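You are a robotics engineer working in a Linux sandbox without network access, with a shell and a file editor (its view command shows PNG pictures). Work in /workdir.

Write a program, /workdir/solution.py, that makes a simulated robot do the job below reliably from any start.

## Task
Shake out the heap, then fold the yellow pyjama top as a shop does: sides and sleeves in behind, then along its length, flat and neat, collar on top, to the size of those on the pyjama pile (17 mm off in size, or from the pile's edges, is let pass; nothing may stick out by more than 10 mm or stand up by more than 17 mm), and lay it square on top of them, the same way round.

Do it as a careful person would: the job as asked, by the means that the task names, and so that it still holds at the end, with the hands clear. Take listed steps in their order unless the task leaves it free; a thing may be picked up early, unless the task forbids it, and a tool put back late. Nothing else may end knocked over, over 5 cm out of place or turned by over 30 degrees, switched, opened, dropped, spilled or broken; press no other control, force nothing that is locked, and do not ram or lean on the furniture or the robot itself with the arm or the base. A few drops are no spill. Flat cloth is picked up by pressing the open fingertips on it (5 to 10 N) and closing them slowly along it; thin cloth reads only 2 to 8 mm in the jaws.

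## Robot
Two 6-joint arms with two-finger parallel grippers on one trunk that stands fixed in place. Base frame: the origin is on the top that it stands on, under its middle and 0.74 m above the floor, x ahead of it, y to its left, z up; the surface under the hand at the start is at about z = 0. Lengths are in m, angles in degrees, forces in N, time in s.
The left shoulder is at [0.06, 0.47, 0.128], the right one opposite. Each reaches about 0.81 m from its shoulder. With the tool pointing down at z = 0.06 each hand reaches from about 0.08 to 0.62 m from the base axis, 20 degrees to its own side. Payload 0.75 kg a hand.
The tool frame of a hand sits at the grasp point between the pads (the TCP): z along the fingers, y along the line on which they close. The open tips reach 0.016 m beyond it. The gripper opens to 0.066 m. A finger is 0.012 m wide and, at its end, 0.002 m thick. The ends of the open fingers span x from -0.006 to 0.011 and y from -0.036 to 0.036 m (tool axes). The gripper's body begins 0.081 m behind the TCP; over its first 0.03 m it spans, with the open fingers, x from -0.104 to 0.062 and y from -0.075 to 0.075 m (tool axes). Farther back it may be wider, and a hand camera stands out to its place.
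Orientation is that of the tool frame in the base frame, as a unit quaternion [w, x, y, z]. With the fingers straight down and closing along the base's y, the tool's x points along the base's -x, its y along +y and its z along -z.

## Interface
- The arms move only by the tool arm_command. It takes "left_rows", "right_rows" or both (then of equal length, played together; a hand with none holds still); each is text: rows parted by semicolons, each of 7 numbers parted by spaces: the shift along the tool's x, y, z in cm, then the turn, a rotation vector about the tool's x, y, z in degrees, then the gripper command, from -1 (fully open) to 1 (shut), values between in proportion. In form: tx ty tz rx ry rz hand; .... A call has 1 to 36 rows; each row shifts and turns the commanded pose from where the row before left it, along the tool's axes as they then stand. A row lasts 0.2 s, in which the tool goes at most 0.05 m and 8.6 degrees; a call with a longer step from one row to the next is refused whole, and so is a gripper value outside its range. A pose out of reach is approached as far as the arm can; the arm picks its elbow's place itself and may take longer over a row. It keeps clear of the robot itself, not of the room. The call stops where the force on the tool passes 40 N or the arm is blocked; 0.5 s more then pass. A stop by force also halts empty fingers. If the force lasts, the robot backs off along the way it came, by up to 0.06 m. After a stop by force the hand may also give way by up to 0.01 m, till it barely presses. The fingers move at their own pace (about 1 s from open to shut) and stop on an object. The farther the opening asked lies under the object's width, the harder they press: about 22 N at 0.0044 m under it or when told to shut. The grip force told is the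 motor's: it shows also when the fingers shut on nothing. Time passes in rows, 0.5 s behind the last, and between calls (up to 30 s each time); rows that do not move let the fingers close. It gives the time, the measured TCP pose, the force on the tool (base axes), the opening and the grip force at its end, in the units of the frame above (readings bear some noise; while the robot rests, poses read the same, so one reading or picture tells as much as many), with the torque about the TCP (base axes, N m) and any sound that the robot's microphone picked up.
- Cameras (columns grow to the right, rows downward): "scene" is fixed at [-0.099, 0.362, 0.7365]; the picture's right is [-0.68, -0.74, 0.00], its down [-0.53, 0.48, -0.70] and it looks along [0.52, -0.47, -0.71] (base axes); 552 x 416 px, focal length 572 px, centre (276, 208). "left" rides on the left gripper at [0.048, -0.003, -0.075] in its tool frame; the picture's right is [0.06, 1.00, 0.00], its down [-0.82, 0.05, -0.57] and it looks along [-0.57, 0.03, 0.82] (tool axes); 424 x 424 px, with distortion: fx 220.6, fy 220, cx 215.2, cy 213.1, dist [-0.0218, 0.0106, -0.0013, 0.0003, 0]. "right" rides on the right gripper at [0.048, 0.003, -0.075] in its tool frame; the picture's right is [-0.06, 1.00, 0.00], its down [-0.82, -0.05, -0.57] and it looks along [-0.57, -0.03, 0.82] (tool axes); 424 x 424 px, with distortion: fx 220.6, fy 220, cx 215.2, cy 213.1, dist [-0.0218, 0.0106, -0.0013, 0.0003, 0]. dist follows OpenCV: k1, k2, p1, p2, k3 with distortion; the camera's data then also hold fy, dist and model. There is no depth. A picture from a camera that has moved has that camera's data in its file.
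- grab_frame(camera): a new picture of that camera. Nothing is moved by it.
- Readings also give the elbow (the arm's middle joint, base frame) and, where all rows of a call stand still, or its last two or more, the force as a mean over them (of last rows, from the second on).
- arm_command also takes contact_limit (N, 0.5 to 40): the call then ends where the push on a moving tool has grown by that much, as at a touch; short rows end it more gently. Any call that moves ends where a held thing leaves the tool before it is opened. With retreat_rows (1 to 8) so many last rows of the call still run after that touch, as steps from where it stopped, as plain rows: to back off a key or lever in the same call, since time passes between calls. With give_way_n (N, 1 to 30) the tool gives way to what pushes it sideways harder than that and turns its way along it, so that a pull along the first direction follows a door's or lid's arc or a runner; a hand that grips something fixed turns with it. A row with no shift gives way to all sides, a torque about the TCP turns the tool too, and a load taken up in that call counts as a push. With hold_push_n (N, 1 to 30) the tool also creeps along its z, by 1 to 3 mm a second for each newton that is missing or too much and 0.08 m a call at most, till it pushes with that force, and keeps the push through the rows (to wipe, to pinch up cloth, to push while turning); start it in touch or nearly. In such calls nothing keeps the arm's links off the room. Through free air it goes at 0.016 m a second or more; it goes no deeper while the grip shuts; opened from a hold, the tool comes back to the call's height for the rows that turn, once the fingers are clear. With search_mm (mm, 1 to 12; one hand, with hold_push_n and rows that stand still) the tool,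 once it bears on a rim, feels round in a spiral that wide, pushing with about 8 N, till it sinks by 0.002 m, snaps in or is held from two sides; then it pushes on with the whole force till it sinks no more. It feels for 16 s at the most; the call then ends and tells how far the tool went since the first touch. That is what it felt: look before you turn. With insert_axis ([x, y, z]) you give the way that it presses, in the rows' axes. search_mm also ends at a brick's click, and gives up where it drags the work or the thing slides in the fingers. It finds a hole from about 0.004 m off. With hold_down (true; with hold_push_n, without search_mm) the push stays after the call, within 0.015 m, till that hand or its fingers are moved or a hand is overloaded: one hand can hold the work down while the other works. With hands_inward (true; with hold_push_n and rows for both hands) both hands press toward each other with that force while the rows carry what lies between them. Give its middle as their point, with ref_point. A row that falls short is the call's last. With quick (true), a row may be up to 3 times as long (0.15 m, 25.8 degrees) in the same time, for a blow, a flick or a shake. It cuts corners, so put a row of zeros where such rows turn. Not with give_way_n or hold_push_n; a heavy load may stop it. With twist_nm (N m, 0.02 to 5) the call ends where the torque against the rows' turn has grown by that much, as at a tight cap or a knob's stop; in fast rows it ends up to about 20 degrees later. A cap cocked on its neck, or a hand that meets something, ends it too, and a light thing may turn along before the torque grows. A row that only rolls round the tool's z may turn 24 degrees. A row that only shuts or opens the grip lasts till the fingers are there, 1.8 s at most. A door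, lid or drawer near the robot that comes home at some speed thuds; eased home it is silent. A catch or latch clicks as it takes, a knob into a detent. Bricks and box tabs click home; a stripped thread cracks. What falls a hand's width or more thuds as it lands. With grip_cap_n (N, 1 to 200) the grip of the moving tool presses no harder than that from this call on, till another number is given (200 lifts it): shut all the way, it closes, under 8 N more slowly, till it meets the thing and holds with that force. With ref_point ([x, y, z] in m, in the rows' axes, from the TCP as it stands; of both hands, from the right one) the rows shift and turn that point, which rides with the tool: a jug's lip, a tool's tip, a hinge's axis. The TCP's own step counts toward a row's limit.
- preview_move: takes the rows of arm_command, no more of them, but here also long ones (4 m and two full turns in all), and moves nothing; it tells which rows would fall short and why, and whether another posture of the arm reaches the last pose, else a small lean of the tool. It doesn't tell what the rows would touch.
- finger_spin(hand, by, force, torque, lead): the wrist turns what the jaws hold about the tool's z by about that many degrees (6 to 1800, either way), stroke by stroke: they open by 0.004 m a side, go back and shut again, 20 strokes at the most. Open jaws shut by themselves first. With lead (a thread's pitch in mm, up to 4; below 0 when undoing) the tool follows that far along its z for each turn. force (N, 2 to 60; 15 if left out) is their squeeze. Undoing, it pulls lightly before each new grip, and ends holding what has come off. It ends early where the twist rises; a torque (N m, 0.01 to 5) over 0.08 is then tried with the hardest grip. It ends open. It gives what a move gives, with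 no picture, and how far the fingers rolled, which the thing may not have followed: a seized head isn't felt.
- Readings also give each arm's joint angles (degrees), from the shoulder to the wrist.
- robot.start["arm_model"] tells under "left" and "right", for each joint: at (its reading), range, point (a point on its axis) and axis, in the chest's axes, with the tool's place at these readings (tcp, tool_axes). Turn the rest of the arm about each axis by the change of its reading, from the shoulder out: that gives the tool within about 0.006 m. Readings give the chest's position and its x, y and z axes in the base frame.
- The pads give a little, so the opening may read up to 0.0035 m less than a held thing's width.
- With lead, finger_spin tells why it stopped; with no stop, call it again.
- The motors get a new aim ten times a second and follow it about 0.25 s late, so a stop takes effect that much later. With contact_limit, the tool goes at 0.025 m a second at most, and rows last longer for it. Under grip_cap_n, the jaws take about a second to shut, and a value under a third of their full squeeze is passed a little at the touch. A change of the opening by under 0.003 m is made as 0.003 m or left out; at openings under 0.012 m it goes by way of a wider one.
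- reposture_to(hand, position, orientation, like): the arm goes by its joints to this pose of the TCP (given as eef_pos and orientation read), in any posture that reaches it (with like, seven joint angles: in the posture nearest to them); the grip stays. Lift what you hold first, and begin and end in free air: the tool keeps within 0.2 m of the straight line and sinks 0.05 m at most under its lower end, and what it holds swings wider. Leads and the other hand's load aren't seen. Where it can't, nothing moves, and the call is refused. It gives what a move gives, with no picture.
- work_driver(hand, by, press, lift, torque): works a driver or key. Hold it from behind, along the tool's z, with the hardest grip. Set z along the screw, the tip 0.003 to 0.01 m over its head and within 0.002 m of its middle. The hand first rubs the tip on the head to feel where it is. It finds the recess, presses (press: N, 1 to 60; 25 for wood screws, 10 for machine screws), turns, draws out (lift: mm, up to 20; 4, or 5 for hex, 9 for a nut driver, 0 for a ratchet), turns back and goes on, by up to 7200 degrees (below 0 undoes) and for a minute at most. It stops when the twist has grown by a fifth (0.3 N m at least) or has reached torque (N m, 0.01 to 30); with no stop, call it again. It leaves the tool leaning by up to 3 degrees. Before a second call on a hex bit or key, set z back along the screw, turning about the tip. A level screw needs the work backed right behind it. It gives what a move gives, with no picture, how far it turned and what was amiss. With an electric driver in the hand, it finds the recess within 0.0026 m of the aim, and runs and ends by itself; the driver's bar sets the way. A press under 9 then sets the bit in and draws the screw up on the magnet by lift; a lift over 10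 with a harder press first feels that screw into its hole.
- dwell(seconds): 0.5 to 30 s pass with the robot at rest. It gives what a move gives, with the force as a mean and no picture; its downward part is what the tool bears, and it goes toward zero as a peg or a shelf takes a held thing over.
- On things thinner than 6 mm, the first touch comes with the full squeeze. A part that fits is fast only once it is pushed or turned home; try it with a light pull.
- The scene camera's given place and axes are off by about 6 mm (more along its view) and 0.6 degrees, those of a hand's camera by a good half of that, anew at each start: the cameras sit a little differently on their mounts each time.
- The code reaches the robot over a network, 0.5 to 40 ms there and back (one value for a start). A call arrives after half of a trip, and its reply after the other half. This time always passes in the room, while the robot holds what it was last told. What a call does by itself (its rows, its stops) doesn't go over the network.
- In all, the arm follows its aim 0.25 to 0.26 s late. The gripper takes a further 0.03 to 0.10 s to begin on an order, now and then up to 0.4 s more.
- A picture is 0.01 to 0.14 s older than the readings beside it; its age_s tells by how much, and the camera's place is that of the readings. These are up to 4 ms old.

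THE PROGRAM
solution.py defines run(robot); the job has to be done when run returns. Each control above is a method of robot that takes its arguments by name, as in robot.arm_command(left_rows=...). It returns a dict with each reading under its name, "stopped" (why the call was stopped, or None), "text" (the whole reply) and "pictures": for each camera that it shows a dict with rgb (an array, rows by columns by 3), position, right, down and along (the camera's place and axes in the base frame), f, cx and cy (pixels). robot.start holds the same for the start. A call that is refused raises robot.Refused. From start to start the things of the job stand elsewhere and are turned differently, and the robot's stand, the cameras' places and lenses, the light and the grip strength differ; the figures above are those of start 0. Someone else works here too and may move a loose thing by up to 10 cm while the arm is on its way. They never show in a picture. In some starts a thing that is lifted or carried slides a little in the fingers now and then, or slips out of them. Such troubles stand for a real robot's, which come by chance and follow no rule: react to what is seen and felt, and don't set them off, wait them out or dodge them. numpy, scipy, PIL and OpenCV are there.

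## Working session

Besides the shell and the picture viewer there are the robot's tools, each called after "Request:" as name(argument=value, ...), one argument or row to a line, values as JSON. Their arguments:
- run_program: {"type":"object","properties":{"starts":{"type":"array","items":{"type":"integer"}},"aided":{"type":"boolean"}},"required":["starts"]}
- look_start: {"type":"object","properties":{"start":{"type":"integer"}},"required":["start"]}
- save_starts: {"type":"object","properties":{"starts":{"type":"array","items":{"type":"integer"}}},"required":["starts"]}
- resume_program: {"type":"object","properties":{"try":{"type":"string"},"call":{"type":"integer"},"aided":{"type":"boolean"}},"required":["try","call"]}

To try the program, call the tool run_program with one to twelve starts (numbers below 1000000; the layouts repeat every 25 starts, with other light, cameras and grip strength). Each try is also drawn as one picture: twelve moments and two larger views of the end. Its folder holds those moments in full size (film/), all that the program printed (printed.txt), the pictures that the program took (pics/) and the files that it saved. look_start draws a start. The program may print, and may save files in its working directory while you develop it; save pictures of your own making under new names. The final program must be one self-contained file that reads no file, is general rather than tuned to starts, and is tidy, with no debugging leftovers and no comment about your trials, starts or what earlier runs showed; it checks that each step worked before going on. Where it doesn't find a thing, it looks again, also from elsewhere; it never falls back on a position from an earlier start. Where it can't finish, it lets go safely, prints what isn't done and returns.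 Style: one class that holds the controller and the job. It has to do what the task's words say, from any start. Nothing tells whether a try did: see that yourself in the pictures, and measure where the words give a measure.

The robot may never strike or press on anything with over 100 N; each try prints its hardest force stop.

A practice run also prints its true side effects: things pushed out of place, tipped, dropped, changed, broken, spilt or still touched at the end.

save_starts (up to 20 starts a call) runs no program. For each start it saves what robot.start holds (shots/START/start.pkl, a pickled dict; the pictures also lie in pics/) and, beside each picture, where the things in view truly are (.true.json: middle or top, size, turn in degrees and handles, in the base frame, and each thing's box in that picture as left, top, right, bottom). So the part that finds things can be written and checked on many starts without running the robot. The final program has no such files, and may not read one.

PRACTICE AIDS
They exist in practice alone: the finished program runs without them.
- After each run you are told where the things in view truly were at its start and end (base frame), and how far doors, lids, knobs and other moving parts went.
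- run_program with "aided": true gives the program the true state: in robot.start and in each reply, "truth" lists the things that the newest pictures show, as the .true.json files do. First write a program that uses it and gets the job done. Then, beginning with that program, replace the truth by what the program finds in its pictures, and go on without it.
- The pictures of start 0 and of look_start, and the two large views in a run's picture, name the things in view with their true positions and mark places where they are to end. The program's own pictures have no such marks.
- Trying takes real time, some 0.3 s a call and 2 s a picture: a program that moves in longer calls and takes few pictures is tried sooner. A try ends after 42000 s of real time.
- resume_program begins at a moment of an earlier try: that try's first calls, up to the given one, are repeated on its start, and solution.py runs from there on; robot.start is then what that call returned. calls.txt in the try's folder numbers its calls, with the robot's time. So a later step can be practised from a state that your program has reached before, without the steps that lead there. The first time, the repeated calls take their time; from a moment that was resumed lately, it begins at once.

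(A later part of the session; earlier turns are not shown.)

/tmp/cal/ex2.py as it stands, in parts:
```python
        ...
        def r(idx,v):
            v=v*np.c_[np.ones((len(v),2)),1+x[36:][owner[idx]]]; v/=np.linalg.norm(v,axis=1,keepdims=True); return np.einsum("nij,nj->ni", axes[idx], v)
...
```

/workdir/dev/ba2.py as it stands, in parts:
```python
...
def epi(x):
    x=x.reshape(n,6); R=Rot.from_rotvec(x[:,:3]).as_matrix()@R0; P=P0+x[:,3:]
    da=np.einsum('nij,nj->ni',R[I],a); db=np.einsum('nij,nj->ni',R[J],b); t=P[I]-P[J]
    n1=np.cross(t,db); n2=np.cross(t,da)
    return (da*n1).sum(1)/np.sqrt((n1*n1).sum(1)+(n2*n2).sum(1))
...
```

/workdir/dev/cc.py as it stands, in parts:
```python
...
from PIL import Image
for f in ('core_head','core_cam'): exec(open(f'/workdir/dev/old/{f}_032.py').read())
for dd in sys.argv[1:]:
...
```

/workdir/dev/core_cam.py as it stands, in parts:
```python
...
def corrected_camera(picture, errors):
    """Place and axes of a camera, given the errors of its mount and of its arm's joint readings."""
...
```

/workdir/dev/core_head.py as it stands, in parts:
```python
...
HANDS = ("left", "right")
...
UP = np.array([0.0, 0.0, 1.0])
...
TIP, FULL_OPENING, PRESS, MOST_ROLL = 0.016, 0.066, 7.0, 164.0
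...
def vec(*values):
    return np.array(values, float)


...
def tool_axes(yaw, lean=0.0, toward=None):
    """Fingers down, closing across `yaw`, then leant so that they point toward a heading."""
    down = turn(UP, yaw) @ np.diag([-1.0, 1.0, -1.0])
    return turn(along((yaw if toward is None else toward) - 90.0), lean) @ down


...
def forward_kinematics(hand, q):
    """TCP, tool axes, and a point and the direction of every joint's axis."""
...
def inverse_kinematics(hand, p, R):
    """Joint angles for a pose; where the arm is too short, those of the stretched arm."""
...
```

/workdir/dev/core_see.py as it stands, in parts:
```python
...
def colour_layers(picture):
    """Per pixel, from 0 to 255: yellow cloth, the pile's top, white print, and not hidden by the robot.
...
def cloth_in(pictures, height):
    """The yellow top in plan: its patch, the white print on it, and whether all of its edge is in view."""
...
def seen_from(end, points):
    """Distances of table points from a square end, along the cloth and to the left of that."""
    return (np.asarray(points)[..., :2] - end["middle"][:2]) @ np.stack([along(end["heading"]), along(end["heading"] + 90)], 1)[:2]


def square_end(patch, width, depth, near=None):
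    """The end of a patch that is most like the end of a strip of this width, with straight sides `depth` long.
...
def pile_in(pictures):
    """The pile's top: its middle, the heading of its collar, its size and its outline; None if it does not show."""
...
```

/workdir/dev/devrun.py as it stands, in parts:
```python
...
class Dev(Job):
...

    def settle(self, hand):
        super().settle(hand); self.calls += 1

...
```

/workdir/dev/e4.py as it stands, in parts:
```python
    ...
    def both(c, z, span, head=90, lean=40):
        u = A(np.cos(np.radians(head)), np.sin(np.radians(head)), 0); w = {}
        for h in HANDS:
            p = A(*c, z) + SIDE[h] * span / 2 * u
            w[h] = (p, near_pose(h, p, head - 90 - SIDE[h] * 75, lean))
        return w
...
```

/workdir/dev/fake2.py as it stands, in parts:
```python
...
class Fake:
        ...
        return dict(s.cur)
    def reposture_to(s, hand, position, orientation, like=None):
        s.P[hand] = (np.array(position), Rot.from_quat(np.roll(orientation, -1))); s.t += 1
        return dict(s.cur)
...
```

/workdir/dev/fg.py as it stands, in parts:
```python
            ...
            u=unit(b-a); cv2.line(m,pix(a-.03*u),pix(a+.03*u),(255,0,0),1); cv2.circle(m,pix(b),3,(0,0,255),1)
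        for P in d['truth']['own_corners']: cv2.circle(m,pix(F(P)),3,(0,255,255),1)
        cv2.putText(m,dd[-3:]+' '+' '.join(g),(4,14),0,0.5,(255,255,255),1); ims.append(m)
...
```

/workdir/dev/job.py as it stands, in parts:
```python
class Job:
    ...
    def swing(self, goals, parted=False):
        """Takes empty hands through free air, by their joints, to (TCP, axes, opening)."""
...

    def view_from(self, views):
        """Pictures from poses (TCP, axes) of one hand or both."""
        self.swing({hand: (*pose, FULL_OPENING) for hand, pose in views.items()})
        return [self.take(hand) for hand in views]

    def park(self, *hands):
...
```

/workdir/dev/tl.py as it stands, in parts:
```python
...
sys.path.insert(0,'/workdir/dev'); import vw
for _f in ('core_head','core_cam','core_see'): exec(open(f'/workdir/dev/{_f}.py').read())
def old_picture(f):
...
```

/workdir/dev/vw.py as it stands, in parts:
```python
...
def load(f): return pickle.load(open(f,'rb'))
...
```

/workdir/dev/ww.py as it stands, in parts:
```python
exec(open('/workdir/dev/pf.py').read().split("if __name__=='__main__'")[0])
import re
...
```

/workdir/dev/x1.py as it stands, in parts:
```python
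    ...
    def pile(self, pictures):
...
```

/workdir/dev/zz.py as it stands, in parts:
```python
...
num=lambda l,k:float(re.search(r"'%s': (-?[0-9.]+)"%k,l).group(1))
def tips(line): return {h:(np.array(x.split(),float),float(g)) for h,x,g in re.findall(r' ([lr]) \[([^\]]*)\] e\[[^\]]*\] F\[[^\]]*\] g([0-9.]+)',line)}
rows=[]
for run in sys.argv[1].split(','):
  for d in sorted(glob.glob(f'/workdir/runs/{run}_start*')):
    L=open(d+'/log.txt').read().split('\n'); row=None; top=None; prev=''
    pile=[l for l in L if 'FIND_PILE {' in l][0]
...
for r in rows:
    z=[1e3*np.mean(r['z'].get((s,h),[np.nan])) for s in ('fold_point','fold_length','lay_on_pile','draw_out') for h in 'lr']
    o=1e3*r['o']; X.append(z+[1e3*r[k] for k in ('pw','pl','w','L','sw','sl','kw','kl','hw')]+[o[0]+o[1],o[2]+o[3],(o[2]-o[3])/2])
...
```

```bash
cd /workdir/dev; cat > ce.py <<'EOF'
"""ce.py mode: calibration experiments"""
import sys,glob,json,pickle,os,re
for f in ('core_head','core_cam','core_see'): exec(open(f'/workdir/dev/old/{f}_032.py').read())
np.set_printoptions(precision=2,suppress=True,linewidth=220)
cameras=HANDS+("scene",)
def solve(c,arm_spread,plane,x0=None):
    pictures,pairs=c['pics'],c['pairs']; first,second=pairs[:,0].astype(int),pairs[:,1].astype(int)
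    owner=np.array([cameras.index(p["camera"]) for p in pictures]); spread=np.array(arm_spread*2+[1e-6]*6+[0.008]*3+[0.006]*3)
    def rays(x):
        placed=[corrected_camera(p,x.reshape(3,12)[k]) for p,k in zip(pictures,owner)]
        positions,axes=np.array([c[0] for c in placed]),np.array([c[1] for c in placed])
        return positions[first],np.einsum("nij,nj->ni",axes[first],pairs[:,2:5]),positions[second],np.einsum("nij,nj->ni",axes[second],pairs[:,5:8])
    def misses(x):
        p,a,q,b=rays(x); base=p-q; na,nb=np.cross(base,a),np.cross(base,b)
        e=(a*nb).sum(1)/np.sqrt((na**2).sum(1)+(nb**2).sum(1)+1e-12)
        n=np.cross(a,b); s2=(n*n).sum(1)+1e-9
        X=(p-a*((nb*n).sum(1)/s2)[:,None]+q-b*((na*n).sum(1)/s2)[:,None])/2
        return e,X,np.sqrt(s2)
    x=np.concatenate([c['errors'][k] for k in cameras]) if x0 is None else x0
    for scale,zs in ([(0.003,0.012)]*3+[(0.003,0.005)]*3+[(0.003,0.003)]*3 if arm_spread[0] else []):
        e,X,s=misses(x)
        on=(abs(e)<0.005)&(s>0.25)&(X[:,0]>0.0)&(X[:,0]<0.7)&(abs(X[:,1])<0.55)
        f=lambda x:(lambda e,X,s:np.r_[e,X[on,2]])(*misses(x))
        m=f(x); sc=np.r_[np.full(len(e),scale),np.full(on.sum(),zs)]
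        w=0.3/sc**2/(1+(m/sc)**2)**2; w[len(e):]*=plane
        J=np.stack([(f(x+1e-6*st)-m)/1e-6 for st in np.eye(len(x))],1)
        x=x-np.linalg.solve(J.T@(J*w[:,None])+np.diag(spread**-2.0),J.T@(w*m)+x/spread**2)
    e,X,s=misses(x); on=(abs(e)<0.005)&(s>0.25)&(X[:,0]>0.0)&(X[:,0]<0.7)&(abs(X[:,1])<0.55)&(abs(X[:,2])<0.02)
    mode=lambda z:max(np.arange(-.02,.02,.0002),key=lambda t:np.exp(-((z-t)/.003)**2).sum())
    return dict(zip(cameras,x.reshape(3,12))),[1e3*mode(X[on&(owner[first]==k)&(owner[second]==k),2]) for k in (0,1)]+[on.sum()/100,1e4*np.sqrt(np.mean(e[abs(e)<.005]**2))]
def tips(line): return {h:np.array(x.split(),float) for h,x in re.findall(r' ([lr]) \[([^\]]*)\] e',line)}
_cache={}
def judge(name,old,new):
    dd='/workdir/runs/'+name; L=open(dd+'/log.txt').read().split('\n'); z={}
    for i,l in enumerate(L):
        if '] PINCH fold_' in l:
            st,h=l.split('PINCH ')[1].split()[:2]; p=tips(L[i-1])[h[0]]; R=tool_axes(0)
            q=inverse_kinematics(h,p+TIP*UP,R)+np.degrees(new[h][:6]-old[h][:6]); P,S=forward_kinematics(h,q)[:2]
            z.setdefault((st,h),[]).append(1e3*(P+TIP*S[:,2])[2])
    out=[np.mean(z[(s,h)]) for s in ('fold_point','fold_length') for h in HANDS]
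    def ld(f):
        d=pickle.load(open(f,'rb'))
        for p in d['pics']: p['place'],p['view']=corrected_camera(p,new[p['camera']]); p['layers']=colour_layers(p)
        return d
    ks=sorted(glob.glob(dd+'/k*.pkl')); i=[k for k,f in enumerate(ks) if 'sides' in f][0]
    d=ld([f for f in ks[:i] if 'top' in f][-1]); top=square_end(cloth_in(d['pics'],0.002)['patch'],.325,.22,180)
    C=np.array(d['truth']['own_corners'][:2]); out+=[1e3*top['width'],1e3*top['length'],1e3*np.linalg.norm((C[0]-C[1])[:2]),*(1e3*(top['middle']-C.mean(0))[:2])]
    d=ld([f for f in ks if 'pile' in f][0]); pile=pile_in(d['pics']); c,h=d['piles'][True]
    out+=[1e3*pile['width'],1e3*pile['length'],*(1e3*seen_from(dict(middle=vec(*c),heading=h+90),pile['middle']))]
    return out
if __name__=='__main__':
    modes={'old':([0]*12,0),'plane':([0.02,0.01,0.01]+[0.06]*3+[0.005]*3+[0.003]*3,1),
           'tight':([0.004]*3+[0.06]*3+[0.005]*3+[0.003]*3,1),'tightonly':([0.002]*3+[0.06]*3+[0.005]*3+[0.003]*3,0)}
    for m in sys.argv[1:]:
        T=[]; E={}
        print(m,'        ',' '.join('%5s'%n for n in 'zl zr n rms fpl fpr fll flr w L truew dx dy pw pl px py'.split()))
        for f in sorted(glob.glob('/tmp/cal/0*.pkl')):
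            c=pickle.load(open(f,'rb')); name=os.path.basename(f)[:-4]
            new,info=solve(c,*modes[m]); r=info+judge(name,c['errors'],new); T.append(r); E[name]=new
            print(name,' '.join('%5.1f'%v for v in r),np.degrees(new['left'][:3]),np.degrees(new['right'][:3]),flush=True)
        print('mean        ',' '.join('%5.1f'%v for v in np.mean(T,0))); print('sd          ',' '.join('%5.1f'%v for v in np.std(T,0)))
        pickle.dump(E,open(f'/tmp/cal/E_{m}.pkl','wb'))
EOF
(python3 ce.py old > /tmp/old.txt 2>&1 & time python3 ce.py plane > /tmp/plane.txt 2>&1; wait); cat /tmp/old.txt /tmp/plane.txt
```

```text
old             zl    zr     n   rms   fpl   fpr   fll   flr     w     L truew    dx    dy    pw    pl    px    py
031_start134  17.4  10.8   6.5  19.1   4.5   4.0   6.4  -4.5 307.3 425.9 301.9  23.3 -14.7 186.7 226.7  -0.8  -5.8 [ 0.06 -0.14 -0.49] [ 0.29 -0.14  0.05]
031_start138  12.4  17.0   3.5  22.6   5.5   5.6  10.0   3.7 318.2 443.2 319.0   7.1   1.1 189.8 229.4   3.3   4.2 [-0.67 -0.34 -0.19] [-0.45 -0.19 -0.86]
031_start142  10.6  15.4   4.5  22.6   7.5   5.0  12.0   3.9 321.4 437.3 323.3  -0.3  -4.8 190.1 232.4  -9.7   2.5 [-0.35 -0.32 -0.76] [-1.02 -0.31 -0.39]
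031_start146  17.2  11.6   5.0  23.3   8.5   5.0  11.9   2.9 318.5 438.4 313.2  10.6  -3.9 191.4 231.6  -0.9   2.0 [ 0.66 -0.58 -0.74] [-0.64 -0.05 -0.9 ]
031_start147   6.2  17.0   6.4  19.7   1.5  -1.6   2.9  -4.6 319.8 437.2 318.1   3.8  -2.9 183.7 223.1  -6.1   2.0 [ 0.46  0.35 -0.42] [-1.83  0.29  0.23]
031_start152  16.6   9.2   5.3  19.2   1.0   1.7   2.0  -0.8 330.4 436.7 309.4  12.0  -0.8 187.3 227.3   7.0  -0.3 [-0.14  0.45 -0.14] [ 0.22  0.38 -0.53]
031_start155  17.0   9.6   5.2  20.7   3.5   2.5   6.5   1.6 318.1 440.9 309.1  13.2  -1.9 187.9 227.3   1.3  -1.4 [ 0.86 -0.48  0.25] [ 0.67  0.18 -0.34]
031_start158  16.8   7.6   6.6  19.4   3.0   2.0   5.5  -0.6 323.8 439.4 312.2   7.7  -5.7 186.5 225.2  -6.9   1.1 [-0.5  -0.23  0.15] [-0.98 -0.   -0.02]
031_start161  11.4  17.2   3.5  25.3  10.5   5.2  15.0   2.7 321.6 438.0 315.0   8.4  -6.7 190.8 230.7  -3.7   1.7 [-1.89 -0.61 -0.86] [-0.73 -0.08 -0.87]
031_start165  13.6  16.0   3.4  24.5   6.0   2.3  10.0  -0.4 324.8 440.4 325.0   3.4  -2.7 189.7 232.2  -1.7   6.0 [-1.81 -0.45 -0.01] [-0.27  0.19 -0.61]
031_start171  15.4  13.0   4.5  25.8  10.5   7.0  15.4   4.5 310.4 439.6 314.5  13.7  -5.3 190.6 230.3  -0.6   1.1 [ 0.56 -0.77 -0.84] [-0.43  0.12 -1.52]
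031_start173  16.2  10.0   4.5  20.2   3.5   4.0   5.3   1.8 317.9 433.4 312.2   5.9  -5.6 186.7 227.2  -3.0  -2.5 [ 1.16 -0.   -0.48] [ 1.28  0.16 -0.12]
032_start175   9.6  17.6   5.4  19.7   5.0   5.5   8.0   3.6 324.0 434.9 324.1  11.7   0.1 187.5 227.2   5.9   0.2 [ 0.3  -0.11 -0.54] [ 2.04  0.3  -0.58]
032_start176  11.4  11.6   5.9  19.5   7.0   5.2  11.0   2.8 324.2 435.0 322.1   7.5  -9.3 188.7 228.5  -6.5  -0.5 [-0.94 -0.4  -0.53] [ 0.73 -0.16 -0.31]
032_start178   8.2  10.6   5.1  19.8   6.0   4.4  11.8  -0.3 314.0 430.2 320.0  13.0 -11.6 188.6 231.1  -2.9  -0.4 [ 1.41 -0.48 -0.46] [ 0.69  0.05 -0.63]
032_start181   7.8  17.0   6.3  19.7   1.5   2.2   4.0  -1.4 326.6 442.3 318.1   6.7   7.7 187.2 225.8   3.5   4.2 [0.9  0.04 0.22] [ 0.93  0.06 -0.36]
032_start182  14.4  18.4   2.8  26.1  10.0  10.3  15.5   8.7 318.7 433.6 327.0   0.2   0.1 191.6 233.1   1.0   4.8 [-0.11 -0.77 -0.5 ] [ 1.35 -0.29 -1.31]
032_start185   5.2  15.8   6.3  20.1   2.0   2.2   4.0  -0.1 326.3 442.7 323.4  -0.6  -1.0 186.1 224.9  -6.3   1.7 [-0.09  0.08 -0.07] [ 1.19  0.41 -0.26]
032_start187  16.4  15.8   3.9  25.8  10.0   5.0  15.2   2.6 318.3 443.0 312.2   5.0  -7.0 191.9 232.6  -5.7  -0.9 [-0.5  -0.78 -0.3 ] [ 0.86  0.23 -1.03]
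032_start189   7.4   8.2   5.8  19.5   1.0   1.8   2.0  -1.0 327.3 439.8 321.1   4.5 -10.0 187.2 227.4  -6.6  -1.6 [-1.42  0.55 -0.35] [-0.11  0.33 -0.16]
032_start191  11.8  16.8   7.8  22.1   5.5   3.9   9.0   2.6 319.4 435.6 310.1   4.6 -10.7 188.9 229.5  -5.8  -1.8 [ 0.24 -0.17 -0.48] [ 0.12 -0.11 -0.41]
032_start194   6.4  17.4   6.1  18.5   3.0   4.0   5.5   2.3 329.6 438.1 322.3   9.4  -7.2 186.3 225.8  -0.0  -6.0 [ 0.71 -0.03 -0.5 ] [ 0.83  0.14 -0.37]
032_start195  17.4   9.4   6.4  20.3   3.5   3.5   5.0  -0.2 325.4 441.0 309.2  17.8  -2.1 187.0 227.2  -0.6   0.7 [-1.07  0.15 -0.38] [ 0.12 -0.34  0.23]
032_start199   9.8  17.6   6.5  19.8   1.5   1.6   3.0  -1.0 326.0 440.0 323.1   2.6  -1.5 187.8 225.9  -3.5   1.4 [-0.42  0.19  0.01] [-0.39  0.37 -0.45]
mean          12.4  13.8   5.3  21.4   5.1   3.9   8.2   1.2 321.3 437.8 316.9   8.0  -4.4 188.3 228.4  -2.1   0.5
sd             4.0   3.5   1.2   2.4   3.1   2.2   4.4   2.9   5.6   4.1   6.4   5.6   4.8   2.0   2.7   4.2   2.9
plane             zl    zr     n   rms   fpl   fpr   fll   flr     w     L truew    dx    dy    pw    pl    px    py
031_start134  17.0   7.0   7.2  19.3   3.5   0.8   5.0  -8.3 308.1 423.5 301.9  23.0 -15.0 185.4 224.6   0.1  -6.3 [ 0.08 -0.01 -0.49] [0.19 0.23 0.04]
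031_start138  11.2  17.2   3.9  22.8   4.5   3.8   8.6   1.6 319.4 442.5 319.0   6.5   0.4 188.8 227.4   2.4   3.5 [-0.74 -0.21 -0.18] [-0.5   0.01 -0.86]
031_start142   9.2  13.4   4.9  22.9   5.9   2.5   9.8   0.8 322.9 435.4 323.3  -0.2  -4.3 189.2 231.5  -9.0   1.8 [-0.31 -0.12 -0.72] [-1.13  0.02 -0.45]
031_start146  17.0   9.2   5.7  23.6   6.6   1.5   9.2  -1.3 320.3 434.6 313.2  10.7  -4.0 189.5 229.9  -1.4   0.4 [ 0.72 -0.32 -0.77] [-0.76  0.37 -0.91]
031_start147   5.8  16.8   6.7  19.7   1.1  -3.0   2.3  -6.3 321.0 435.4 318.1   3.9  -3.2 183.2 221.6  -6.3   1.2 [ 0.48  0.42 -0.43] [-1.89  0.47  0.2 ]
031_start152  16.6   7.8   5.5  19.2   0.5   0.8   1.3  -1.9 330.4 436.4 309.4  11.7  -0.6 186.5 226.8   7.1  -0.5 [-0.14  0.51 -0.12] [ 0.25  0.49 -0.53]
031_start155  17.0   7.0   5.3  20.6   2.9   0.3   5.7  -1.2 318.6 438.4 309.1  12.7  -1.2 187.6 226.1   2.1  -1.9 [ 0.9  -0.4   0.26] [ 0.6   0.48 -0.42]
031_start158  16.6   6.2   6.8  19.4   2.5   0.9   4.8  -2.0 323.8 438.7 312.2   7.2  -6.0 186.1 223.8  -7.2   0.8 [-0.51 -0.16  0.16] [-0.98  0.12 -0.01]
031_start161  12.6  13.6   4.0  24.9   9.1   1.7  13.0  -1.6 322.7 435.7 315.0   8.1  -7.7 189.2 227.4  -4.3  -0.0 [-1.94 -0.42 -0.86] [-0.82  0.32 -0.82]
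031_start165  11.8  15.4   4.2  24.5   4.6  -1.8   8.2  -5.5 326.7 438.3 325.0   3.2  -3.0 188.2 228.9  -0.7   4.4 [-1.79 -0.31  0.08] [-0.41  0.72 -0.7 ]
031_start171  14.4   7.8   5.1  25.3   8.1   3.5  12.0   0.2 311.6 436.0 314.5  13.7  -5.2 187.2 227.5  -1.7  -1.2 [ 0.6  -0.42 -0.9 ] [-0.58  0.49 -1.45]
031_start173  17.4   8.0   4.8  20.2   3.0   2.4   4.6  -0.1 318.3 431.3 312.2   5.7  -5.8 186.1 225.5  -2.9  -3.0 [ 1.17  0.08 -0.51] [ 1.26  0.35 -0.14]
032_start175   9.0  17.8   5.7  19.9   4.5   4.3   7.3   2.1 324.1 434.5 324.1  11.4  -0.2 187.1 225.1   5.2  -0.0 [ 0.28 -0.03 -0.57] [ 2.05  0.44 -0.58]
032_start176  10.4  16.8   6.6  19.5   5.6   2.5   9.1  -0.5 326.1 434.7 322.1   7.1  -9.6 188.3 227.8  -6.6  -1.5 [-0.91 -0.23 -0.51] [ 0.61  0.15 -0.31]
032_start178   7.4  17.6   5.4  19.9   5.5   2.8  11.2  -2.2 315.1 429.9 320.0  12.9 -12.1 188.4 230.1  -3.4  -0.7 [ 1.45 -0.42 -0.45] [ 0.65  0.24 -0.66]
032_start181   7.0  17.2   6.8  19.6   0.6   0.0   2.8  -4.0 327.3 441.5 318.1   6.1   7.0 186.3 225.2   3.9   3.6 [0.89 0.16 0.22] [ 0.89  0.33 -0.4 ]
032_start182  11.2  17.0   3.6  25.8   7.4   7.1  11.9   4.7 323.6 431.4 327.0   2.0   0.6 190.2 231.0   0.9   2.9 [ 0.24 -0.47 -0.39] [ 1.13  0.14 -1.4 ]
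032_start185   4.8  14.8   6.7  20.1   1.5   0.7   3.3  -1.9 326.5 442.5 323.4  -0.8  -1.0 185.1 223.5  -6.8   1.3 [-0.1   0.15 -0.08] [ 1.16  0.58 -0.26]
032_start187  15.6  14.0   4.8  25.5   8.7   2.0  13.4  -1.2 319.6 441.7 312.2   5.7  -6.5 190.0 230.9  -4.2  -1.9 [-0.4  -0.58 -0.34] [ 0.77  0.61 -1.07]
032_start189   7.0  18.0   6.0  19.4   0.4   0.8   1.2  -2.3 327.4 439.0 321.1   4.5  -9.8 186.9 227.2  -6.5  -2.0 [-1.4   0.63 -0.36] [-0.16  0.45 -0.17]
032_start191  10.2  16.0   8.2  22.2   4.0   2.1   6.9   0.5 320.1 433.3 310.1   4.4 -11.0 188.4 229.2  -5.1  -2.2 [ 0.25  0.06 -0.53] [ 0.05  0.11 -0.43]
032_start194   6.2  15.6   6.4  18.5   2.7   1.7   5.1  -0.5 329.1 437.1 322.3   8.5  -7.3 185.0 223.8  -0.6  -5.6 [ 0.68  0.02 -0.51] [ 0.94  0.41 -0.37]
032_start195  17.0   8.0   6.8  20.4   2.7   1.7   3.9  -2.4 325.9 440.8 309.2  17.7  -2.2 186.5 225.8  -0.6   0.3 [-1.02  0.25 -0.35] [ 0.05 -0.12  0.22]
032_start199   9.2  16.8   6.8  19.8   1.2   0.7   2.6  -2.2 326.0 439.9 323.1   2.4  -1.5 187.3 225.5  -3.5   1.1 [-0.42  0.25 -0.02] [-0.38  0.48 -0.44]
mean          11.7  13.3   5.7  21.4   4.0   1.7   6.8  -1.5 322.3 436.4 316.9   7.8  -4.5 187.3 226.9  -2.0  -0.2
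sd             4.2   4.2   1.2   2.3   2.6   1.9   3.7   2.7   5.3   4.4   6.4   5.5   4.8   1.7   2.6   4.1   2.6
real	0m53.281s
user	1m21.884s
sys	0m1.485s
```

```bash
cd /workdir/dev; cat > ce2.py <<'EOF'
"""ce2.py modes starts: richer error models"""
exec(open('/workdir/dev/ce.py').read().split("if __name__")[0])
def torques(hand,q):
    tcp,R,pts,ax=forward_kinematics(hand,q)
    masses=[(1,0.8,(pts[1]+pts[2])/2),(2,0.7,(pts[2]+pts[3])/2),(5,0.7,pts[3]+0.08*R[:,2]-0.01*R[:,0])]
    return np.array([sum(m*np.cross(c-pts[j],(0,0,-9.81))@ax[j] for k,m,c in masses if k>=j) for j in range(6)])
K=12+6+6+6+3
def cam(p,x):
    e=x[:12].copy()
    if p['camera']!='scene': e[:6]+=x[12:18]*p['tau']+x[18:24]*np.tanh(p['tau']/0.05)+x[24:30]*p['dir']
    return corrected_camera(p,e)
def solve2(c,mode):
    pictures,pairs=c['pics'],c['pairs']; last={}
    for p in pictures:
        if p['camera']!='scene':
            p['tau']=torques(p['camera'],p['joints']); p['dir']=np.sign(p['joints']-last.get(p['camera'],p['joints'])); last[p['camera']]=p['joints']
    owner=np.array([cameras.index(p["camera"]) for p in pictures]); t=1e-7
    one=[0.02,0.01,0.01]+[0.06]*3+[0.005]*3+[0.003]*3+([t,.005,.01,.05,.05,t] if 'g' in mode else [t]*6)+([t,t,t,.02,.02,.02] if 'b' in mode else [t]*6)+([.01]*6 if 'd' in mode else [t]*6)+([.02]*3 if 'f' in mode else [t]*3)
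    spread=np.array(one*2+[t]*6+[0.008]*3+[0.006]*3+[t]*(K-12))
    def misses(x):
        X=x.reshape(3,K); placed=[cam(p,X[k]) for p,k in zip(pictures,owner)]
        positions,axes=np.array([c[0] for c in placed]),np.array([c[1] for c in placed])
        def ray(i,r):
            f=X[owner[i],30:33]; r=np.c_[r[:,:2]*(1+f[:,:1])+f[:,1:]*r[:,2:],r[:,2]]
            return np.einsum("nij,nj->ni",axes[i],r/np.linalg.norm(r,axis=1,keepdims=True))
        a,b=ray(first,pairs[:,2:5]),ray(second,pairs[:,5:8]); base=positions[first]-positions[second]; na,nb=np.cross(base,a),np.cross(base,b)
        return (a*nb).sum(1)/np.sqrt((na**2).sum(1)+(nb**2).sum(1)+1e-12)
    x=np.concatenate([np.r_[c['errors'][k],np.zeros(K-12)] for k in cameras])
    first,second=pairs[:,0].astype(int),pairs[:,1].astype(int); keep=abs(misses(x))<.02; pairs,first,second=pairs[keep],first[keep],second[keep]
    free=np.flatnonzero(spread>1e-6)
    for scale in [.006]*3+[.003]*5:
        m=misses(x); w=0.3/scale**2/(1+(m/scale)**2)**2
        J=np.stack([(misses(x+1e-6*st)-m)/1e-6 for st in np.eye(len(x))[free]],1)
        x[free]-=np.linalg.solve(J.T@(J*w[:,None])+np.diag(spread[free]**-2.0),J.T@(w*m)+(x/spread**2)[free])
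    e=misses(x); return x.reshape(3,K),1e4*np.sqrt(np.mean(e[abs(e)<.005]**2)),np.sum(abs(e)<.004)
if __name__=='__main__':
  for s in sys.argv[2].split(','):
    c=pickle.load(open(glob.glob(f'/tmp/cal/0*start{s}.pkl')[0],'rb'))
    for m in sys.argv[1].split(','):
        X,rms,n=solve2(c,m); D=np.degrees(X)
        print(s,m,'rms %.1f n %d'%(rms,n),*(f"\n      q{D[k,:6]} m{D[k,6:9]}{1e3*X[k,9:12]} "+(f"g{D[k,13:17]}" if 'g' in m else '')+(f"b{D[k,21:24]}" if 'b' in m else '')+(f"d{D[k,24:30]}" if 'd' in m else '')+(f"f{100*X[k,30:33]}" if 'f' in m else '') for k in (0,1)))
EOF
(python3 ce2.py 0,g,b,d,f,gbdf 182,189 > /tmp/a.txt 2>&1 & python3 ce2.py 0,g,b,d,f,gbdf 171,161 > /tmp/b.txt 2>&1; wait); cat /tmp/a.txt /tmp/b.txt
```

```text
182 0 rms 26.1 n 3114 
      q[-0.06 -0.77 -0.5  -0.05  1.49  0.15] m[0.06 0.26 0.  ][ 1.89  0.   -3.39]  
      q[ 1.36 -0.33 -1.3  -1.3   1.43 -2.13] m[ 0.25 -0.59 -0.01][-3.31 -1.1  -0.81] 
182 g rms 25.2 n 3278 
      q[-0.   -0.88 -0.86 -0.34  1.44  0.25] m[ 0.11  0.29 -0.  ][ 1.43  0.38 -1.22] g[0.06 0.32 2.99 0.56] 
      q[ 1.22 -0.35 -0.22 -1.19  1.32 -1.73] m[-0.06 -0.53 -0.01][-3.44 -1.12  2.58] g[ 0.   -0.06  2.8   0.79]
182 b rms 25.7 n 3146 
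      q[-0.32 -0.56 -0.71  0.24  1.35  0.13] m[-0.04  0.39  0.01][ 1.5  -0.83 -4.45] b[-0.35  0.01  0.06] 
      q[ 1.2  -0.38 -1.25 -1.26  1.56 -2.16] m[ 0.26 -0.7  -0.01][-2.31 -0.37 -1.96] b[-0.   -0.14 -0.18]
182 d rms 23.3 n 3507 
      q[-0.45 -0.59 -0.22  0.23  1.31  0.32] m[0.03 0.28 0.  ][ 0.83  0.1  -3.34] d[-0.24 -0.13  0.06 -0.3   0.09 -0.06] 
      q[ 1.   -0.23 -0.89 -1.41  1.28 -2.01] m[-0.01 -0.6  -0.01][-0.84 -0.3  -1.73] d[-0.4  -0.35 -0.1  -0.67  0.12 -0.22]
182 f rms 25.9 n 3108 
      q[-0.05 -0.77 -0.53 -0.06  1.51  0.21] m[0.17 0.16 0.  ][ 2.06 -0.23 -4.07] f[-0.27  0.28 -0.3 ] 
      q[ 1.45 -0.36 -1.32 -1.3   1.5  -2.35] m[-0.01 -0.37 -0.02][-3.68  0.54  0.98] f[ 0.48 -0.96  0.76]
182 gbdf rms 23.5 n 3684 
      q[-0.36 -0.11 -0.49  0.38  1.2   0.14] m[-0.04  0.18  0.01][-1.02 -0.61  0.03] g[ 0.05 -0.03  2.43  2.47]b[-0.3  0.   0.4]d[-0.24 -0.14  0.12 -0.23  0.11 -0.08]f[ 0.42  0.   -0.55] 
      q[ 0.75 -0.81 -0.47 -1.47  0.38 -1.97] m[-0.   -0.29 -0.01][-2.62 -0.8   1.  ] g[ 0.08  0.28  1.86 -0.8 ]b[-0.08  0.53 -0.09]d[-0.36 -0.29 -0.26 -0.57 -0.09 -0.12]f[-0.25 -0.01  0.  ]
189 0 rms 19.5 n 3496 
      q[-1.42  0.56 -0.36  1.79 -1.96 -0.87] m[-0.15  0.16  0.01][ 1.07 -2.5  -3.02]  
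      q[-0.14  0.34 -0.15 -0.98  0.93  2.51] m[-0.01 -0.28  0.06][ 2.43 -5.93 -1.  ] 
189 g rms 19.4 n 3492 
      q[-1.23  0.36 -0.11  1.68 -1.96 -0.76] m[-0.14  0.14  0.01][ 1.1  -2.36 -2.55] g[ 0.03 -0.01  0.71  0.11] 
      q[-0.15  0.23 -0.2  -0.96  0.82  2.48] m[-0.03 -0.22  0.07][ 1.9  -6.16 -0.06] g[0.02 0.06 0.2  0.18]
189 b rms 19.5 n 3493 
      q[-1.39  0.54 -0.36  1.79 -1.96 -0.85] m[-0.15  0.17  0.01][ 1.04 -2.51 -3.1 ] b[-0.01 -0.    0.04] 
      q[-0.13  0.33 -0.16 -1.    0.87  2.47] m[ 0.   -0.24  0.06][ 2.32 -6.05 -1.08] b[-0.03  0.01  0.01]
189 d rms 19.3 n 3510 
      q[-1.42  0.52 -0.2   1.81 -2.03 -0.88] m[-0.16  0.14  0.01][ 0.82 -2.43 -2.35] d[-0.02 -0.03 -0.01 -0.06  0.01  0.01] 
      q[-0.17  0.39 -0.02 -0.99  0.86  2.52] m[-0.05 -0.3   0.06][ 2.62 -6.01 -0.93] d[-0.04  0.02 -0.03 -0.07 -0.03 -0.01]
189 f rms 19.4 n 3505 
      q[-1.38  0.53 -0.37  1.78 -1.96 -0.83] m[-0.17  0.11  0.01][ 1.43 -2.38 -3.89] f[-0.33 -0.06 -0.2 ] 
      q[-0.18  0.35 -0.14 -0.99  0.91  2.43] m[-0.1  -0.07  0.06][ 1.81 -5.47  0.3 ] f[ 0.45 -0.3   0.49]
189 gbdf rms 19.0 n 3516 
      q[-1.28  0.36 -0.22  1.77 -2.03 -0.77] m[-0.17  0.13  0.01][ 0.57 -2.32 -1.41] g[ 0.02  0.04  0.34 -0.1 ]b[0.01 0.06 0.16]d[-0.03 -0.02 -0.   -0.06  0.01  0.02]f[-0.23 -0.02 -0.17] 
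      q[-0.23  0.11 -0.17 -0.99  0.64  2.35] m[-0.13 -0.02  0.06][ 1.85 -5.74  0.98] g[0.03 0.13 0.25 0.24]b[-0.03  0.04  0.02]d[-0.06  0.04 -0.02 -0.12 -0.02  0.01]f[ 0.17 -0.3   0.43]
171 0 rms 25.8 n 2752 
      q[ 0.55 -0.81 -0.84 -2.52  1.86 -2.16] m[ 0.17  0.61 -0.02][ 5.8   0.41 -4.63]  
      q[-0.43  0.1  -1.51  2.05  1.61  0.35] m[-0.26 -0.27  0.01][ 6.06 -0.05 -7.33] 
171 g rms 25.3 n 2908 
      q[ 0.48 -0.69 -0.59 -2.68  1.89 -1.98] m[ 0.18  0.55 -0.02][ 6.01  0.61 -2.38] g[0.06 0.   2.25 1.16] 
      q[-0.64 -0.47 -0.62  2.26  1.47  0.56] m[-0.51 -0.37  0.01][ 4.77 -1.15 -2.8 ] g[0.1  0.03 2.5  1.13]
171 b rms 25.5 n 2834 
      q[ 0.41 -0.44 -1.08 -2.29  1.74 -2.08] m[ 0.17  0.61 -0.02][ 5.97  0.42 -4.81] b[-0.15  0.08 -0.2 ] 
      q[-0.65  0.08 -1.45  2.09  1.78  0.4 ] m[-0.33 -0.46  0.  ][ 6.07  0.05 -6.41] b[ 0.15 -0.03 -0.34]
171 d rms 24.1 n 3325 
      q[ 0.38 -0.68 -0.72 -2.34  1.92 -2.18] m[ 0.09  0.58 -0.02][ 5.44  0.11 -5.19] d[-0.01 -0.21  0.02 -0.24  0.15  0.05] 
      q[-0.58 -0.25 -0.96  2.13  1.67  0.56] m[-0.31 -0.32  0.  ][ 6.16  0.82 -8.54] d[-0.28 -0.32 -0.27 -0.54 -0.03 -0.19]
171 f rms 25.5 n 2821 
      q[ 0.45 -0.88 -0.85 -2.57  1.89 -2.14] m[ 0.21  0.44 -0.02][ 5.68  0.58 -5.25] f[ 0.34  0.06 -0.3 ] 
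      q[-0.35  0.3  -1.56  1.95  1.75  0.49] m[-0.24 -0.04  0.01][ 2.36 -0.82 -2.26] f[3.03 0.58 0.85]
171 gbdf rms 22.8 n 3474 
      q[ 0.61 -0.33 -0.61 -2.31  1.9  -1.99] m[ 0.08  0.36 -0.01][ 4.29 -0.31 -2.41] g[ 0.05 -0.07  1.85  0.65]b[-0.07  0.19  0.27]d[-0.07 -0.18  0.03 -0.28  0.13 -0.01]f[-0.51  0.09 -0.87] 
      q[-0.99 -0.37 -0.41  2.08  0.92  0.84] m[-0.2   0.04  0.02][ 3.13 -2.26 -0.96] g[0.06 0.14 2.22 1.88]b[-0.09 -0.01 -0.39]d[-0.37 -0.18 -0.2  -0.61 -0.05 -0.31]f[1.01 1.46 0.48]
161 0 rms 25.3 n 2618 
      q[-1.92 -0.61 -0.86  3.33 -0.44 -1.  ] m[-0.12  0.41 -0.03][ 4.95  2.07 -4.15]  
      q[-0.72 -0.03 -0.86  2.85  0.82  1.12] m[ 0.06 -0.17  0.05][ 1.09 -5.42 -4.32] 
161 g rms 25.1 n 2656 
      q[-1.49 -0.81 -0.7   2.94 -0.23 -0.75] m[-0.12  0.38 -0.02][ 5.21  2.21 -3.48] g[0.02 0.05 1.97 0.03] 
      q[-0.75 -0.15 -0.31  2.87  0.57  1.16] m[-0.05 -0.12  0.05][ 0.28 -6.04 -1.47] g[-0.   -0.07  0.88  1.01]
161 b rms 24.9 n 2684 
      q[-2.   -0.47 -0.85  3.45 -0.55 -1.  ] m[-0.13  0.38 -0.02][ 5.14  1.99 -4.21] b[-0.11 -0.   -0.35] 
      q[-0.78 -0.24 -0.55  2.78  0.81  1.21] m[ 0.01 -0.32  0.05][ 0.88 -5.08 -3.52] b[ 0.16  0.12 -0.57]
161 d rms 24.0 n 2878 
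      q[-1.54 -0.61 -0.75  3.34 -0.21 -0.79] m[-0.34  0.37 -0.01][ 3.8   0.71 -3.56] d[-0.04 -0.1   0.   -0.23  0.08  0.02] 
      q[-0.9  -0.31 -0.21  2.87  0.55  1.1 ] m[ 0.05 -0.14  0.05][ 1.14 -5.53 -4.46] d[-0.04 -0.17 -0.34 -0.18 -0.2   0.2 ]
161 f rms 25.2 n 2638 
      q[-1.77 -0.7  -0.87  3.31 -0.4  -0.67] m[ 0.04  0.16 -0.02][ 5.54  1.7  -5.64] f[-0.66  0.52 -0.69] 
      q[-0.81 -0.03 -0.8   2.84  0.75  1.08] m[-0.08 -0.16  0.05][ 0.58 -5.96 -2.7 ] f[ 0.78 -0.07  0.1 ]
161 gbdf rms 23.7 n 3090 
      q[-1.07 -0.5  -0.83  3.   -0.03 -0.22] m[-0.09  0.33 -0.  ][ 4.   -0.29 -3.34] g[ 0.    0.02  2.02 -2.12]b[-0.18  0.41  0.48]d[-0.08 -0.08 -0.02 -0.22  0.1   0.02]f[-0.5   0.73 -0.31] 
      q[-1.09 -0.34 -0.3   2.77  0.11  1.01] m[-0.01 -0.    0.05][ 0.19 -5.26 -2.48] g[-0.    0.14 -0.    1.58]b[ 0.06 -0.09 -0.48]d[-0.3  -0.22 -0.29 -0.53 -0.14 -0.14]f[0.3  0.2  0.05]
```

```bash
cd /workdir/dev; python3 - <<'EOF'
import glob,pickle,os,numpy as np
T={l.split()[0]:l.split()[1:] for l in open('/tmp/old.txt') if l.startswith('03')}
rows=[]
for f in sorted(glob.glob('/tmp/cal/0*.pkl')):
    c=pickle.load(open(f,'rb')); n=os.path.basename(f)[:-4]
    ages=[[p['age_s'] for p in c['pics'] if p['camera']==h] for h in ('left','right')]
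    L=[l.split() for l in open(f'/workdir/runs/{n}/calls.txt')][:300]
    dt=np.mean([float(b[1])-float(a[1]) for a,b in zip(L,L[1:]) if b[3]=='grab_frame' and float(b[1])-float(a[1])<.15])
    rows.append((np.mean(ages),n,np.round(np.mean(ages,1),3),np.round(np.ptp(ages,axis=1),3),round(dt,3),T[n][3:10]))
for r in sorted(rows,key=lambda r:r[0]): print(*r[1:])
EOF
```

```text
032_start185 [0.026 0.028] [0.031 0.028] 0.024 ['20.1', '2.0', '2.2', '4.0', '-0.1', '326.3', '442.7']
031_start147 [0.031 0.024] [0.03  0.023] 0.005 ['19.7', '1.5', '-1.6', '2.9', '-4.6', '319.8', '437.2']
031_start158 [0.033 0.026] [0.031 0.027] 0.016 ['19.4', '3.0', '2.0', '5.5', '-0.6', '323.8', '439.4']
032_start176 [0.03  0.029] [0.031 0.031] 0.03 ['19.5', '7.0', '5.2', '11.0', '2.8', '324.2', '435.0']
031_start152 [0.028 0.032] [0.031 0.031] 0.036 ['19.2', '1.0', '1.7', '2.0', '-0.8', '330.4', '436.7']
032_start194 [0.028 0.034] [0.028 0.031] 0.023 ['18.5', '3.0', '4.0', '5.5', '2.3', '329.6', '438.1']
031_start155 [0.029 0.033] [0.029 0.03 ] 0.036 ['20.7', '3.5', '2.5', '6.5', '1.6', '318.1', '440.9']
032_start175 [0.031 0.036] [0.032 0.03 ] 0.013 ['19.7', '5.0', '5.5', '8.0', '3.6', '324.0', '434.9']
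032_start181 [0.035 0.033] [0.032 0.025] 0.026 ['19.7', '1.5', '2.2', '4.0', '-1.4', '326.6', '442.3']
031_start134 [0.034 0.035] [0.033 0.029] 0.041 ['19.1', '4.5', '4.0', '6.4', '-4.5', '307.3', '425.9']
032_start195 [0.037 0.036] [0.029 0.029] 0.005 ['20.3', '3.5', '3.5', '5.0', '-0.2', '325.4', '441.0']
031_start173 [0.039 0.037] [0.03  0.032] 0.038 ['20.2', '3.5', '4.0', '5.3', '1.8', '317.9', '433.4']
032_start199 [0.038 0.038] [0.022 0.032] 0.052 ['19.8', '1.5', '1.6', '3.0', '-1.0', '326.0', '440.0']
032_start189 [0.04  0.041] [0.03  0.028] 0.036 ['19.5', '1.0', '1.8', '2.0', '-1.0', '327.3', '439.8']
032_start178 [0.043 0.043] [0.026 0.031] 0.009 ['19.8', '6.0', '4.4', '11.8', '-0.3', '314.0', '430.2']
031_start142 [0.078 0.075] [0.023 0.033] 0.027 ['22.6', '7.5', '5.0', '12.0', '3.9', '321.4', '437.3']
031_start146 [0.085 0.081] [0.032 0.028] 0.014 ['23.3', '8.5', '5.0', '11.9', '2.9', '318.5', '438.4']
032_start191 [0.084 0.089] [0.03  0.025] 0.034 ['22.1', '5.5', '3.9', '9.0', '2.6', '319.4', '435.6']
031_start138 [0.087 0.09 ] [0.03  0.027] 0.009 ['22.6', '5.5', '5.6', '10.0', '3.7', '318.2', '443.2']
031_start171 [0.11  0.105] [0.029 0.028] 0.019 ['25.8', '10.5', '7.0', '15.4', '4.5', '310.4', '439.6']
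032_start187 [0.121 0.119] [0.031 0.023] 0.014 ['25.8', '10.0', '5.0', '15.2', '2.6', '318.3', '443.0']
031_start165 [0.121 0.12 ] [0.032 0.029] 0.009 ['24.5', '6.0', '2.3', '10.0', '-0.4', '324.8', '440.4']
031_start161 [0.118 0.124] [0.028 0.029] 0.004 ['25.3', '10.5', '5.2', '15.0', '2.7', '321.6', '438.0']
032_start182 [0.131 0.128] [0.027 0.027] 0.026 ['26.1', '10.0', '10.3', '15.5', '8.7', '318.7', '433.6']
```

```bash
cd /workdir/dev
python3 - <<'EOF'
s=open('job.py').read()
a='''        """Pictures from poses (TCP, axes) of one hand or both."""
        self.swing({hand: (*pose, FULL_OPENING) for hand, pose in views.items()})
'''
assert a in s
s=s.replace(a,'''        """Pictures from poses (TCP, axes) of one hand or both, at rest, since a picture is older than its readings."""
        self.swing({hand: (*pose, FULL_OPENING) for hand, pose in views.items()})
        self.reply = self.robot.dwell(seconds=0.5)
''')
open('job.py','w').write(s)
s=open('fake2.py').read()
s=s.replace("    def reposture_to(","    def dwell(s, seconds):\n        s.t += seconds; return dict(s.cur)\n    def reposture_to(")
open('fake2.py','w').write(s)
s=open('devrun.py').read()
s=s.replace("    def settle(self, hand):","    def view_from(self, views):\n        out = super().view_from(views); self.calls += 1\n        return out\n\n    def settle(self, hand):")
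open('devrun.py','w').write(s)
EOF
grep -l dwell *.py old/*.py; grep -l dwell ../runs/*/calls.txt | head -3; cat ph.py; cat e5.py | head -80
```

```text
fake2.py
job.py
"""ph.py run starts which cols: mosaic + height map of the k-th laid keep"""
exec(open("/workdir/dev/pv.py").read().split("a=sys.argv; ims=[]; box=(-0.15")[0])
a=sys.argv; ims=[]; box=(-0.14,0.14,-0.125,0.125)
for dd in sorted(glob.glob(f'/workdir/runs/{a[1]}_start*'),key=lambda d:int(d.split('start')[1])):
    s=dd.split('start')[1]
    if a[2]!='all' and s not in a[2].split(','): continue
    fs=files(a[1],['laid'],[s])
    for k in a[3].split(','):
        if not fs or int(k)>=len(fs): continue
        d=load_keep(fs[int(k)]); t=d['truth']
        if d['piles']: c,h=d['piles'][True]; h+=90
        else: c,h=d['pile']['middle'],d['pile']['heading']
        pics=framed(d,c,h); H,S=heights(pics,box,np.arange(0,0.056,0.0015)+0.042); H-=0.042
        im=cv2.applyColorMap(np.clip(H/0.05*255,0,255).astype('u1'),cv2.COLORMAP_TURBO)[::-1,::-1,::-1].copy(); im[S[::-1,::-1]<0.1]//=4
        inner=np.zeros(H.shape,bool); inner[45:-45,45:-45]=True; ok=inner&(S>0.1)
        cv2.putText(im,s+(' z%.3f'%(t['top_z']-.042) if t else ''),(4,14),0,0.5,(255,255,255),1); cv2.rectangle(im,(125-95,140-115),(125+95,140+115),(255,255,255),1)
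        for j in range(6): cv2.rectangle(im,(10+20*j,268),(30+20*j,278),tuple(int(c) for c in cv2.applyColorMap(np.uint8([[min(255,51*j)]]),cv2.COLORMAP_TURBO)[0,0,::-1]),-1)
        print(s,k,'true peak',t and round(t['top_z']-.042,3),'pctl 20/50/80/99',np.percentile(H[ok],[20,50,80,99]).round(3) if ok.any() else None,'valid %.2f'%(ok.sum()/inner.sum())); ims.append(im)
vw.sheet(ims,int(a[4]),'/workdir/pics/v.png')

def load(run_, tag):
    import glob
    d = pickle.load(open(sorted(glob.glob(f"/workdir/runs/{run_}/k*_{tag}.pkl"))[-1], "rb"))
    return d

def restored(job, run_, tag):
    d = load(run_, tag); job.errors = d["errors"]
    return [job.placed(p) for p in d["pics"]]

def scoop(job, hand, corner, inward, R, first, opening, tilt, press, drop, film):
    R = turn(np.cross(inward, UP), tilt) @ R
    c, s = math.cos(math.radians(tilt)), math.sin(math.radians(tilt))
    tips = corner + (first - c * opening / 2) * inward + s * opening / 2 * UP
    job.move({hand: (tips + 0.025 * UP, R, opening)}, {"rows": 3, hand: (tips + 0.004 * UP, R, opening)})
    p, R = job.aim(hand)
    job.pressed.add(hand)
    axis = (-R[2]).round(4).tolist()
    shift = opening / 2 * (c * inward - drop * s * UP)
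    path = [(p, R, opening)] * 5 + [(p + min(k, 8) / 8 * shift, R, opening * max(0, 1 - (k - 1) / 8)) for k in range(1, 11)]
    if film:
        job.send({hand: path[:5]}, hold_push_n=press, insert_axis=axis); job.keep("g_s", [job.take(hand)])
        for a, b in ((5, 9), (9, 11), (11, 15)):
            job.send({hand: path[a:b]}); job.keep("g_s", [job.take(hand)])
    else:
        job.send({hand: path}, hold_push_n=press, insert_axis=axis); job.keep("g_s", [job.take(hand)])
    p, R = job.sent[hand]
    job.sent[hand] = vec(p[0], p[1], job.reading(hand)[0][2] - 0.005), R
    job.note("PINCH", hand, job.gap(hand))

def run(robot):
    import json
    q = json.load(open("/workdir/dev/queue.json")); v = q.pop(0); json.dump(q, open("/workdir/dev/queue.json", "w"))
    job = Dev(robot); job.v = variant(4); job.note(v)
    try:
        patch = cloth_patch(restored(job, v["src"], "pack"), 0.014)[0]
        pack = square_end(patch, 0.19, 0.17, 180); pack["length"] = length_of(pack, patch, 0.085)
        local = seen_from(pack, outline(patch))
        grasps = {}
        for hand in HANDS:
            side = -SIDE[hand]
            k = np.argmax(local @ (1, side * 1.0)); corner = spot(pack, *local[k])
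            inward = along(pack["heading"] + 180 - SIDE[hand] * v["skew"])
            corner = corner + v.get("aside", 0) * (-SIDE[hand]) * along(90) + v.get("ahead", 0) * along(0)
            opts = []
            for yaw, lean in itertools.product((90, -90), range(-40, 41, 5)):
                R = tool_axes(heading_of(inward) + yaw, lean); T = turn(np.cross(inward, UP), v["tilt"]) @ R
                if all(feasible(hand, corner + d * inward + 0.005 * UP - TIP * T[:, 2], T, 1.0, 0.03) for d in (0, 0.04)):
                    opts.append((abs(lean) + 0.1 * abs(inverse_kinematics(hand, corner - TIP * T[:, 2], T)[5] ) + (30 if T[1, 0] * SIDE[hand] * v.get("cam", 1) > 0 else 0), lean, R))
            grasps[hand] = corner, inward, min(opts, key=lambda o: o[0])[2]
            job.note(hand, corner, [(round(o[0]), o[1]) for o in opts])
        job.park(*HANDS); job.settle("left"); job.settle("right")
        job.swing({h: (*reaching(h, c + 0.01 * i + 0.1 * UP, turn(np.cross(i, UP), v["tilt"]) @ R), v["opening"]) for h, (c, i, R) in grasps.items()})
        for hand in HANDS:
            scoop(job, hand, *grasps[hand], v["first"], v["opening"], v["tilt"], v.get("press", 7), v.get("drop", 1), v.get("film"))
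        pile = pile_in(restored(job, v["src"], "pile")); heading, top, fold = pile["heading"], 0.042, -pack["length"] / 2
        held = {h: seen_from(pack, job.tips(h)) for h in HANDS}
        hang = np.mean([held[h][0] for h in HANDS]); job.note("held", held, pack)
        flat = {h: turn(UP, 90 - heading_of(grasps[h][1]) - 90) @ upright(grasps[h][2]) for h in HANDS}
        def leg(frame, ahead, high, skew=0, tilt=0, **more):
            out = dict(more)
            for h in HANDS:
                R = turn(UP, frame["heading"] + SIDE[h] * skew) @ turn((0, 1, 0), tilt) @ flat[h]
                out[h] = (spot(frame, ahead + held[h][0] - hang, -held[h][1] + v.get("taut", 0.002) * SIDE[h], high), R, 0.0)
            return out
        end = {"middle": spot(pack, hang, 0), "heading": pack["heading"] + 180}
        job.move(job.raised(0.04 * UP + 0.005 * along(0)), leg(end, 0.25 * hang, 0.65 * hang + 0.02, -v["skew"] / 2, pace=0.03), leg(end, 0.7 * hang, hang + top + 0.04, pace=0.03))
        job.glance("up")
        over = leg(pile, fold - 0.005, top + hang + 0.03, pace=0.035)
        job.move(over, dict(over, rows=3))
        job.move(leg(pile, fold + 0.005, top + hang - 0.005, pace=0.03),
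                 *(leg(pile, fold + (hang + v["pull"]) * ahead, top + v["level"] + hang * high, v["last"] * ahead, v.get("over", 0) * ahead, pace=0.03) for ahead, high in ((0.55, 0.58), (0.92, 0.12), (1, 0))),
                 leg(pile, fold + hang + v["pull"], top + v["level"], v["last"], v.get("over", 0), rows=2))
        job.glance("down")
        job.let_go({h: v["brush"] * along(heading + SIDE[h] * v["last"]) for h in HANDS}, v.get("open", 0.032), 0.008)
        job.look("laid", pile["middle"], 0.11, 0.056, 0.05); print(job.truth()["top_z"])
    except Exception as e:
        job.note(traceback.format_exc()); print("failed", e)
```

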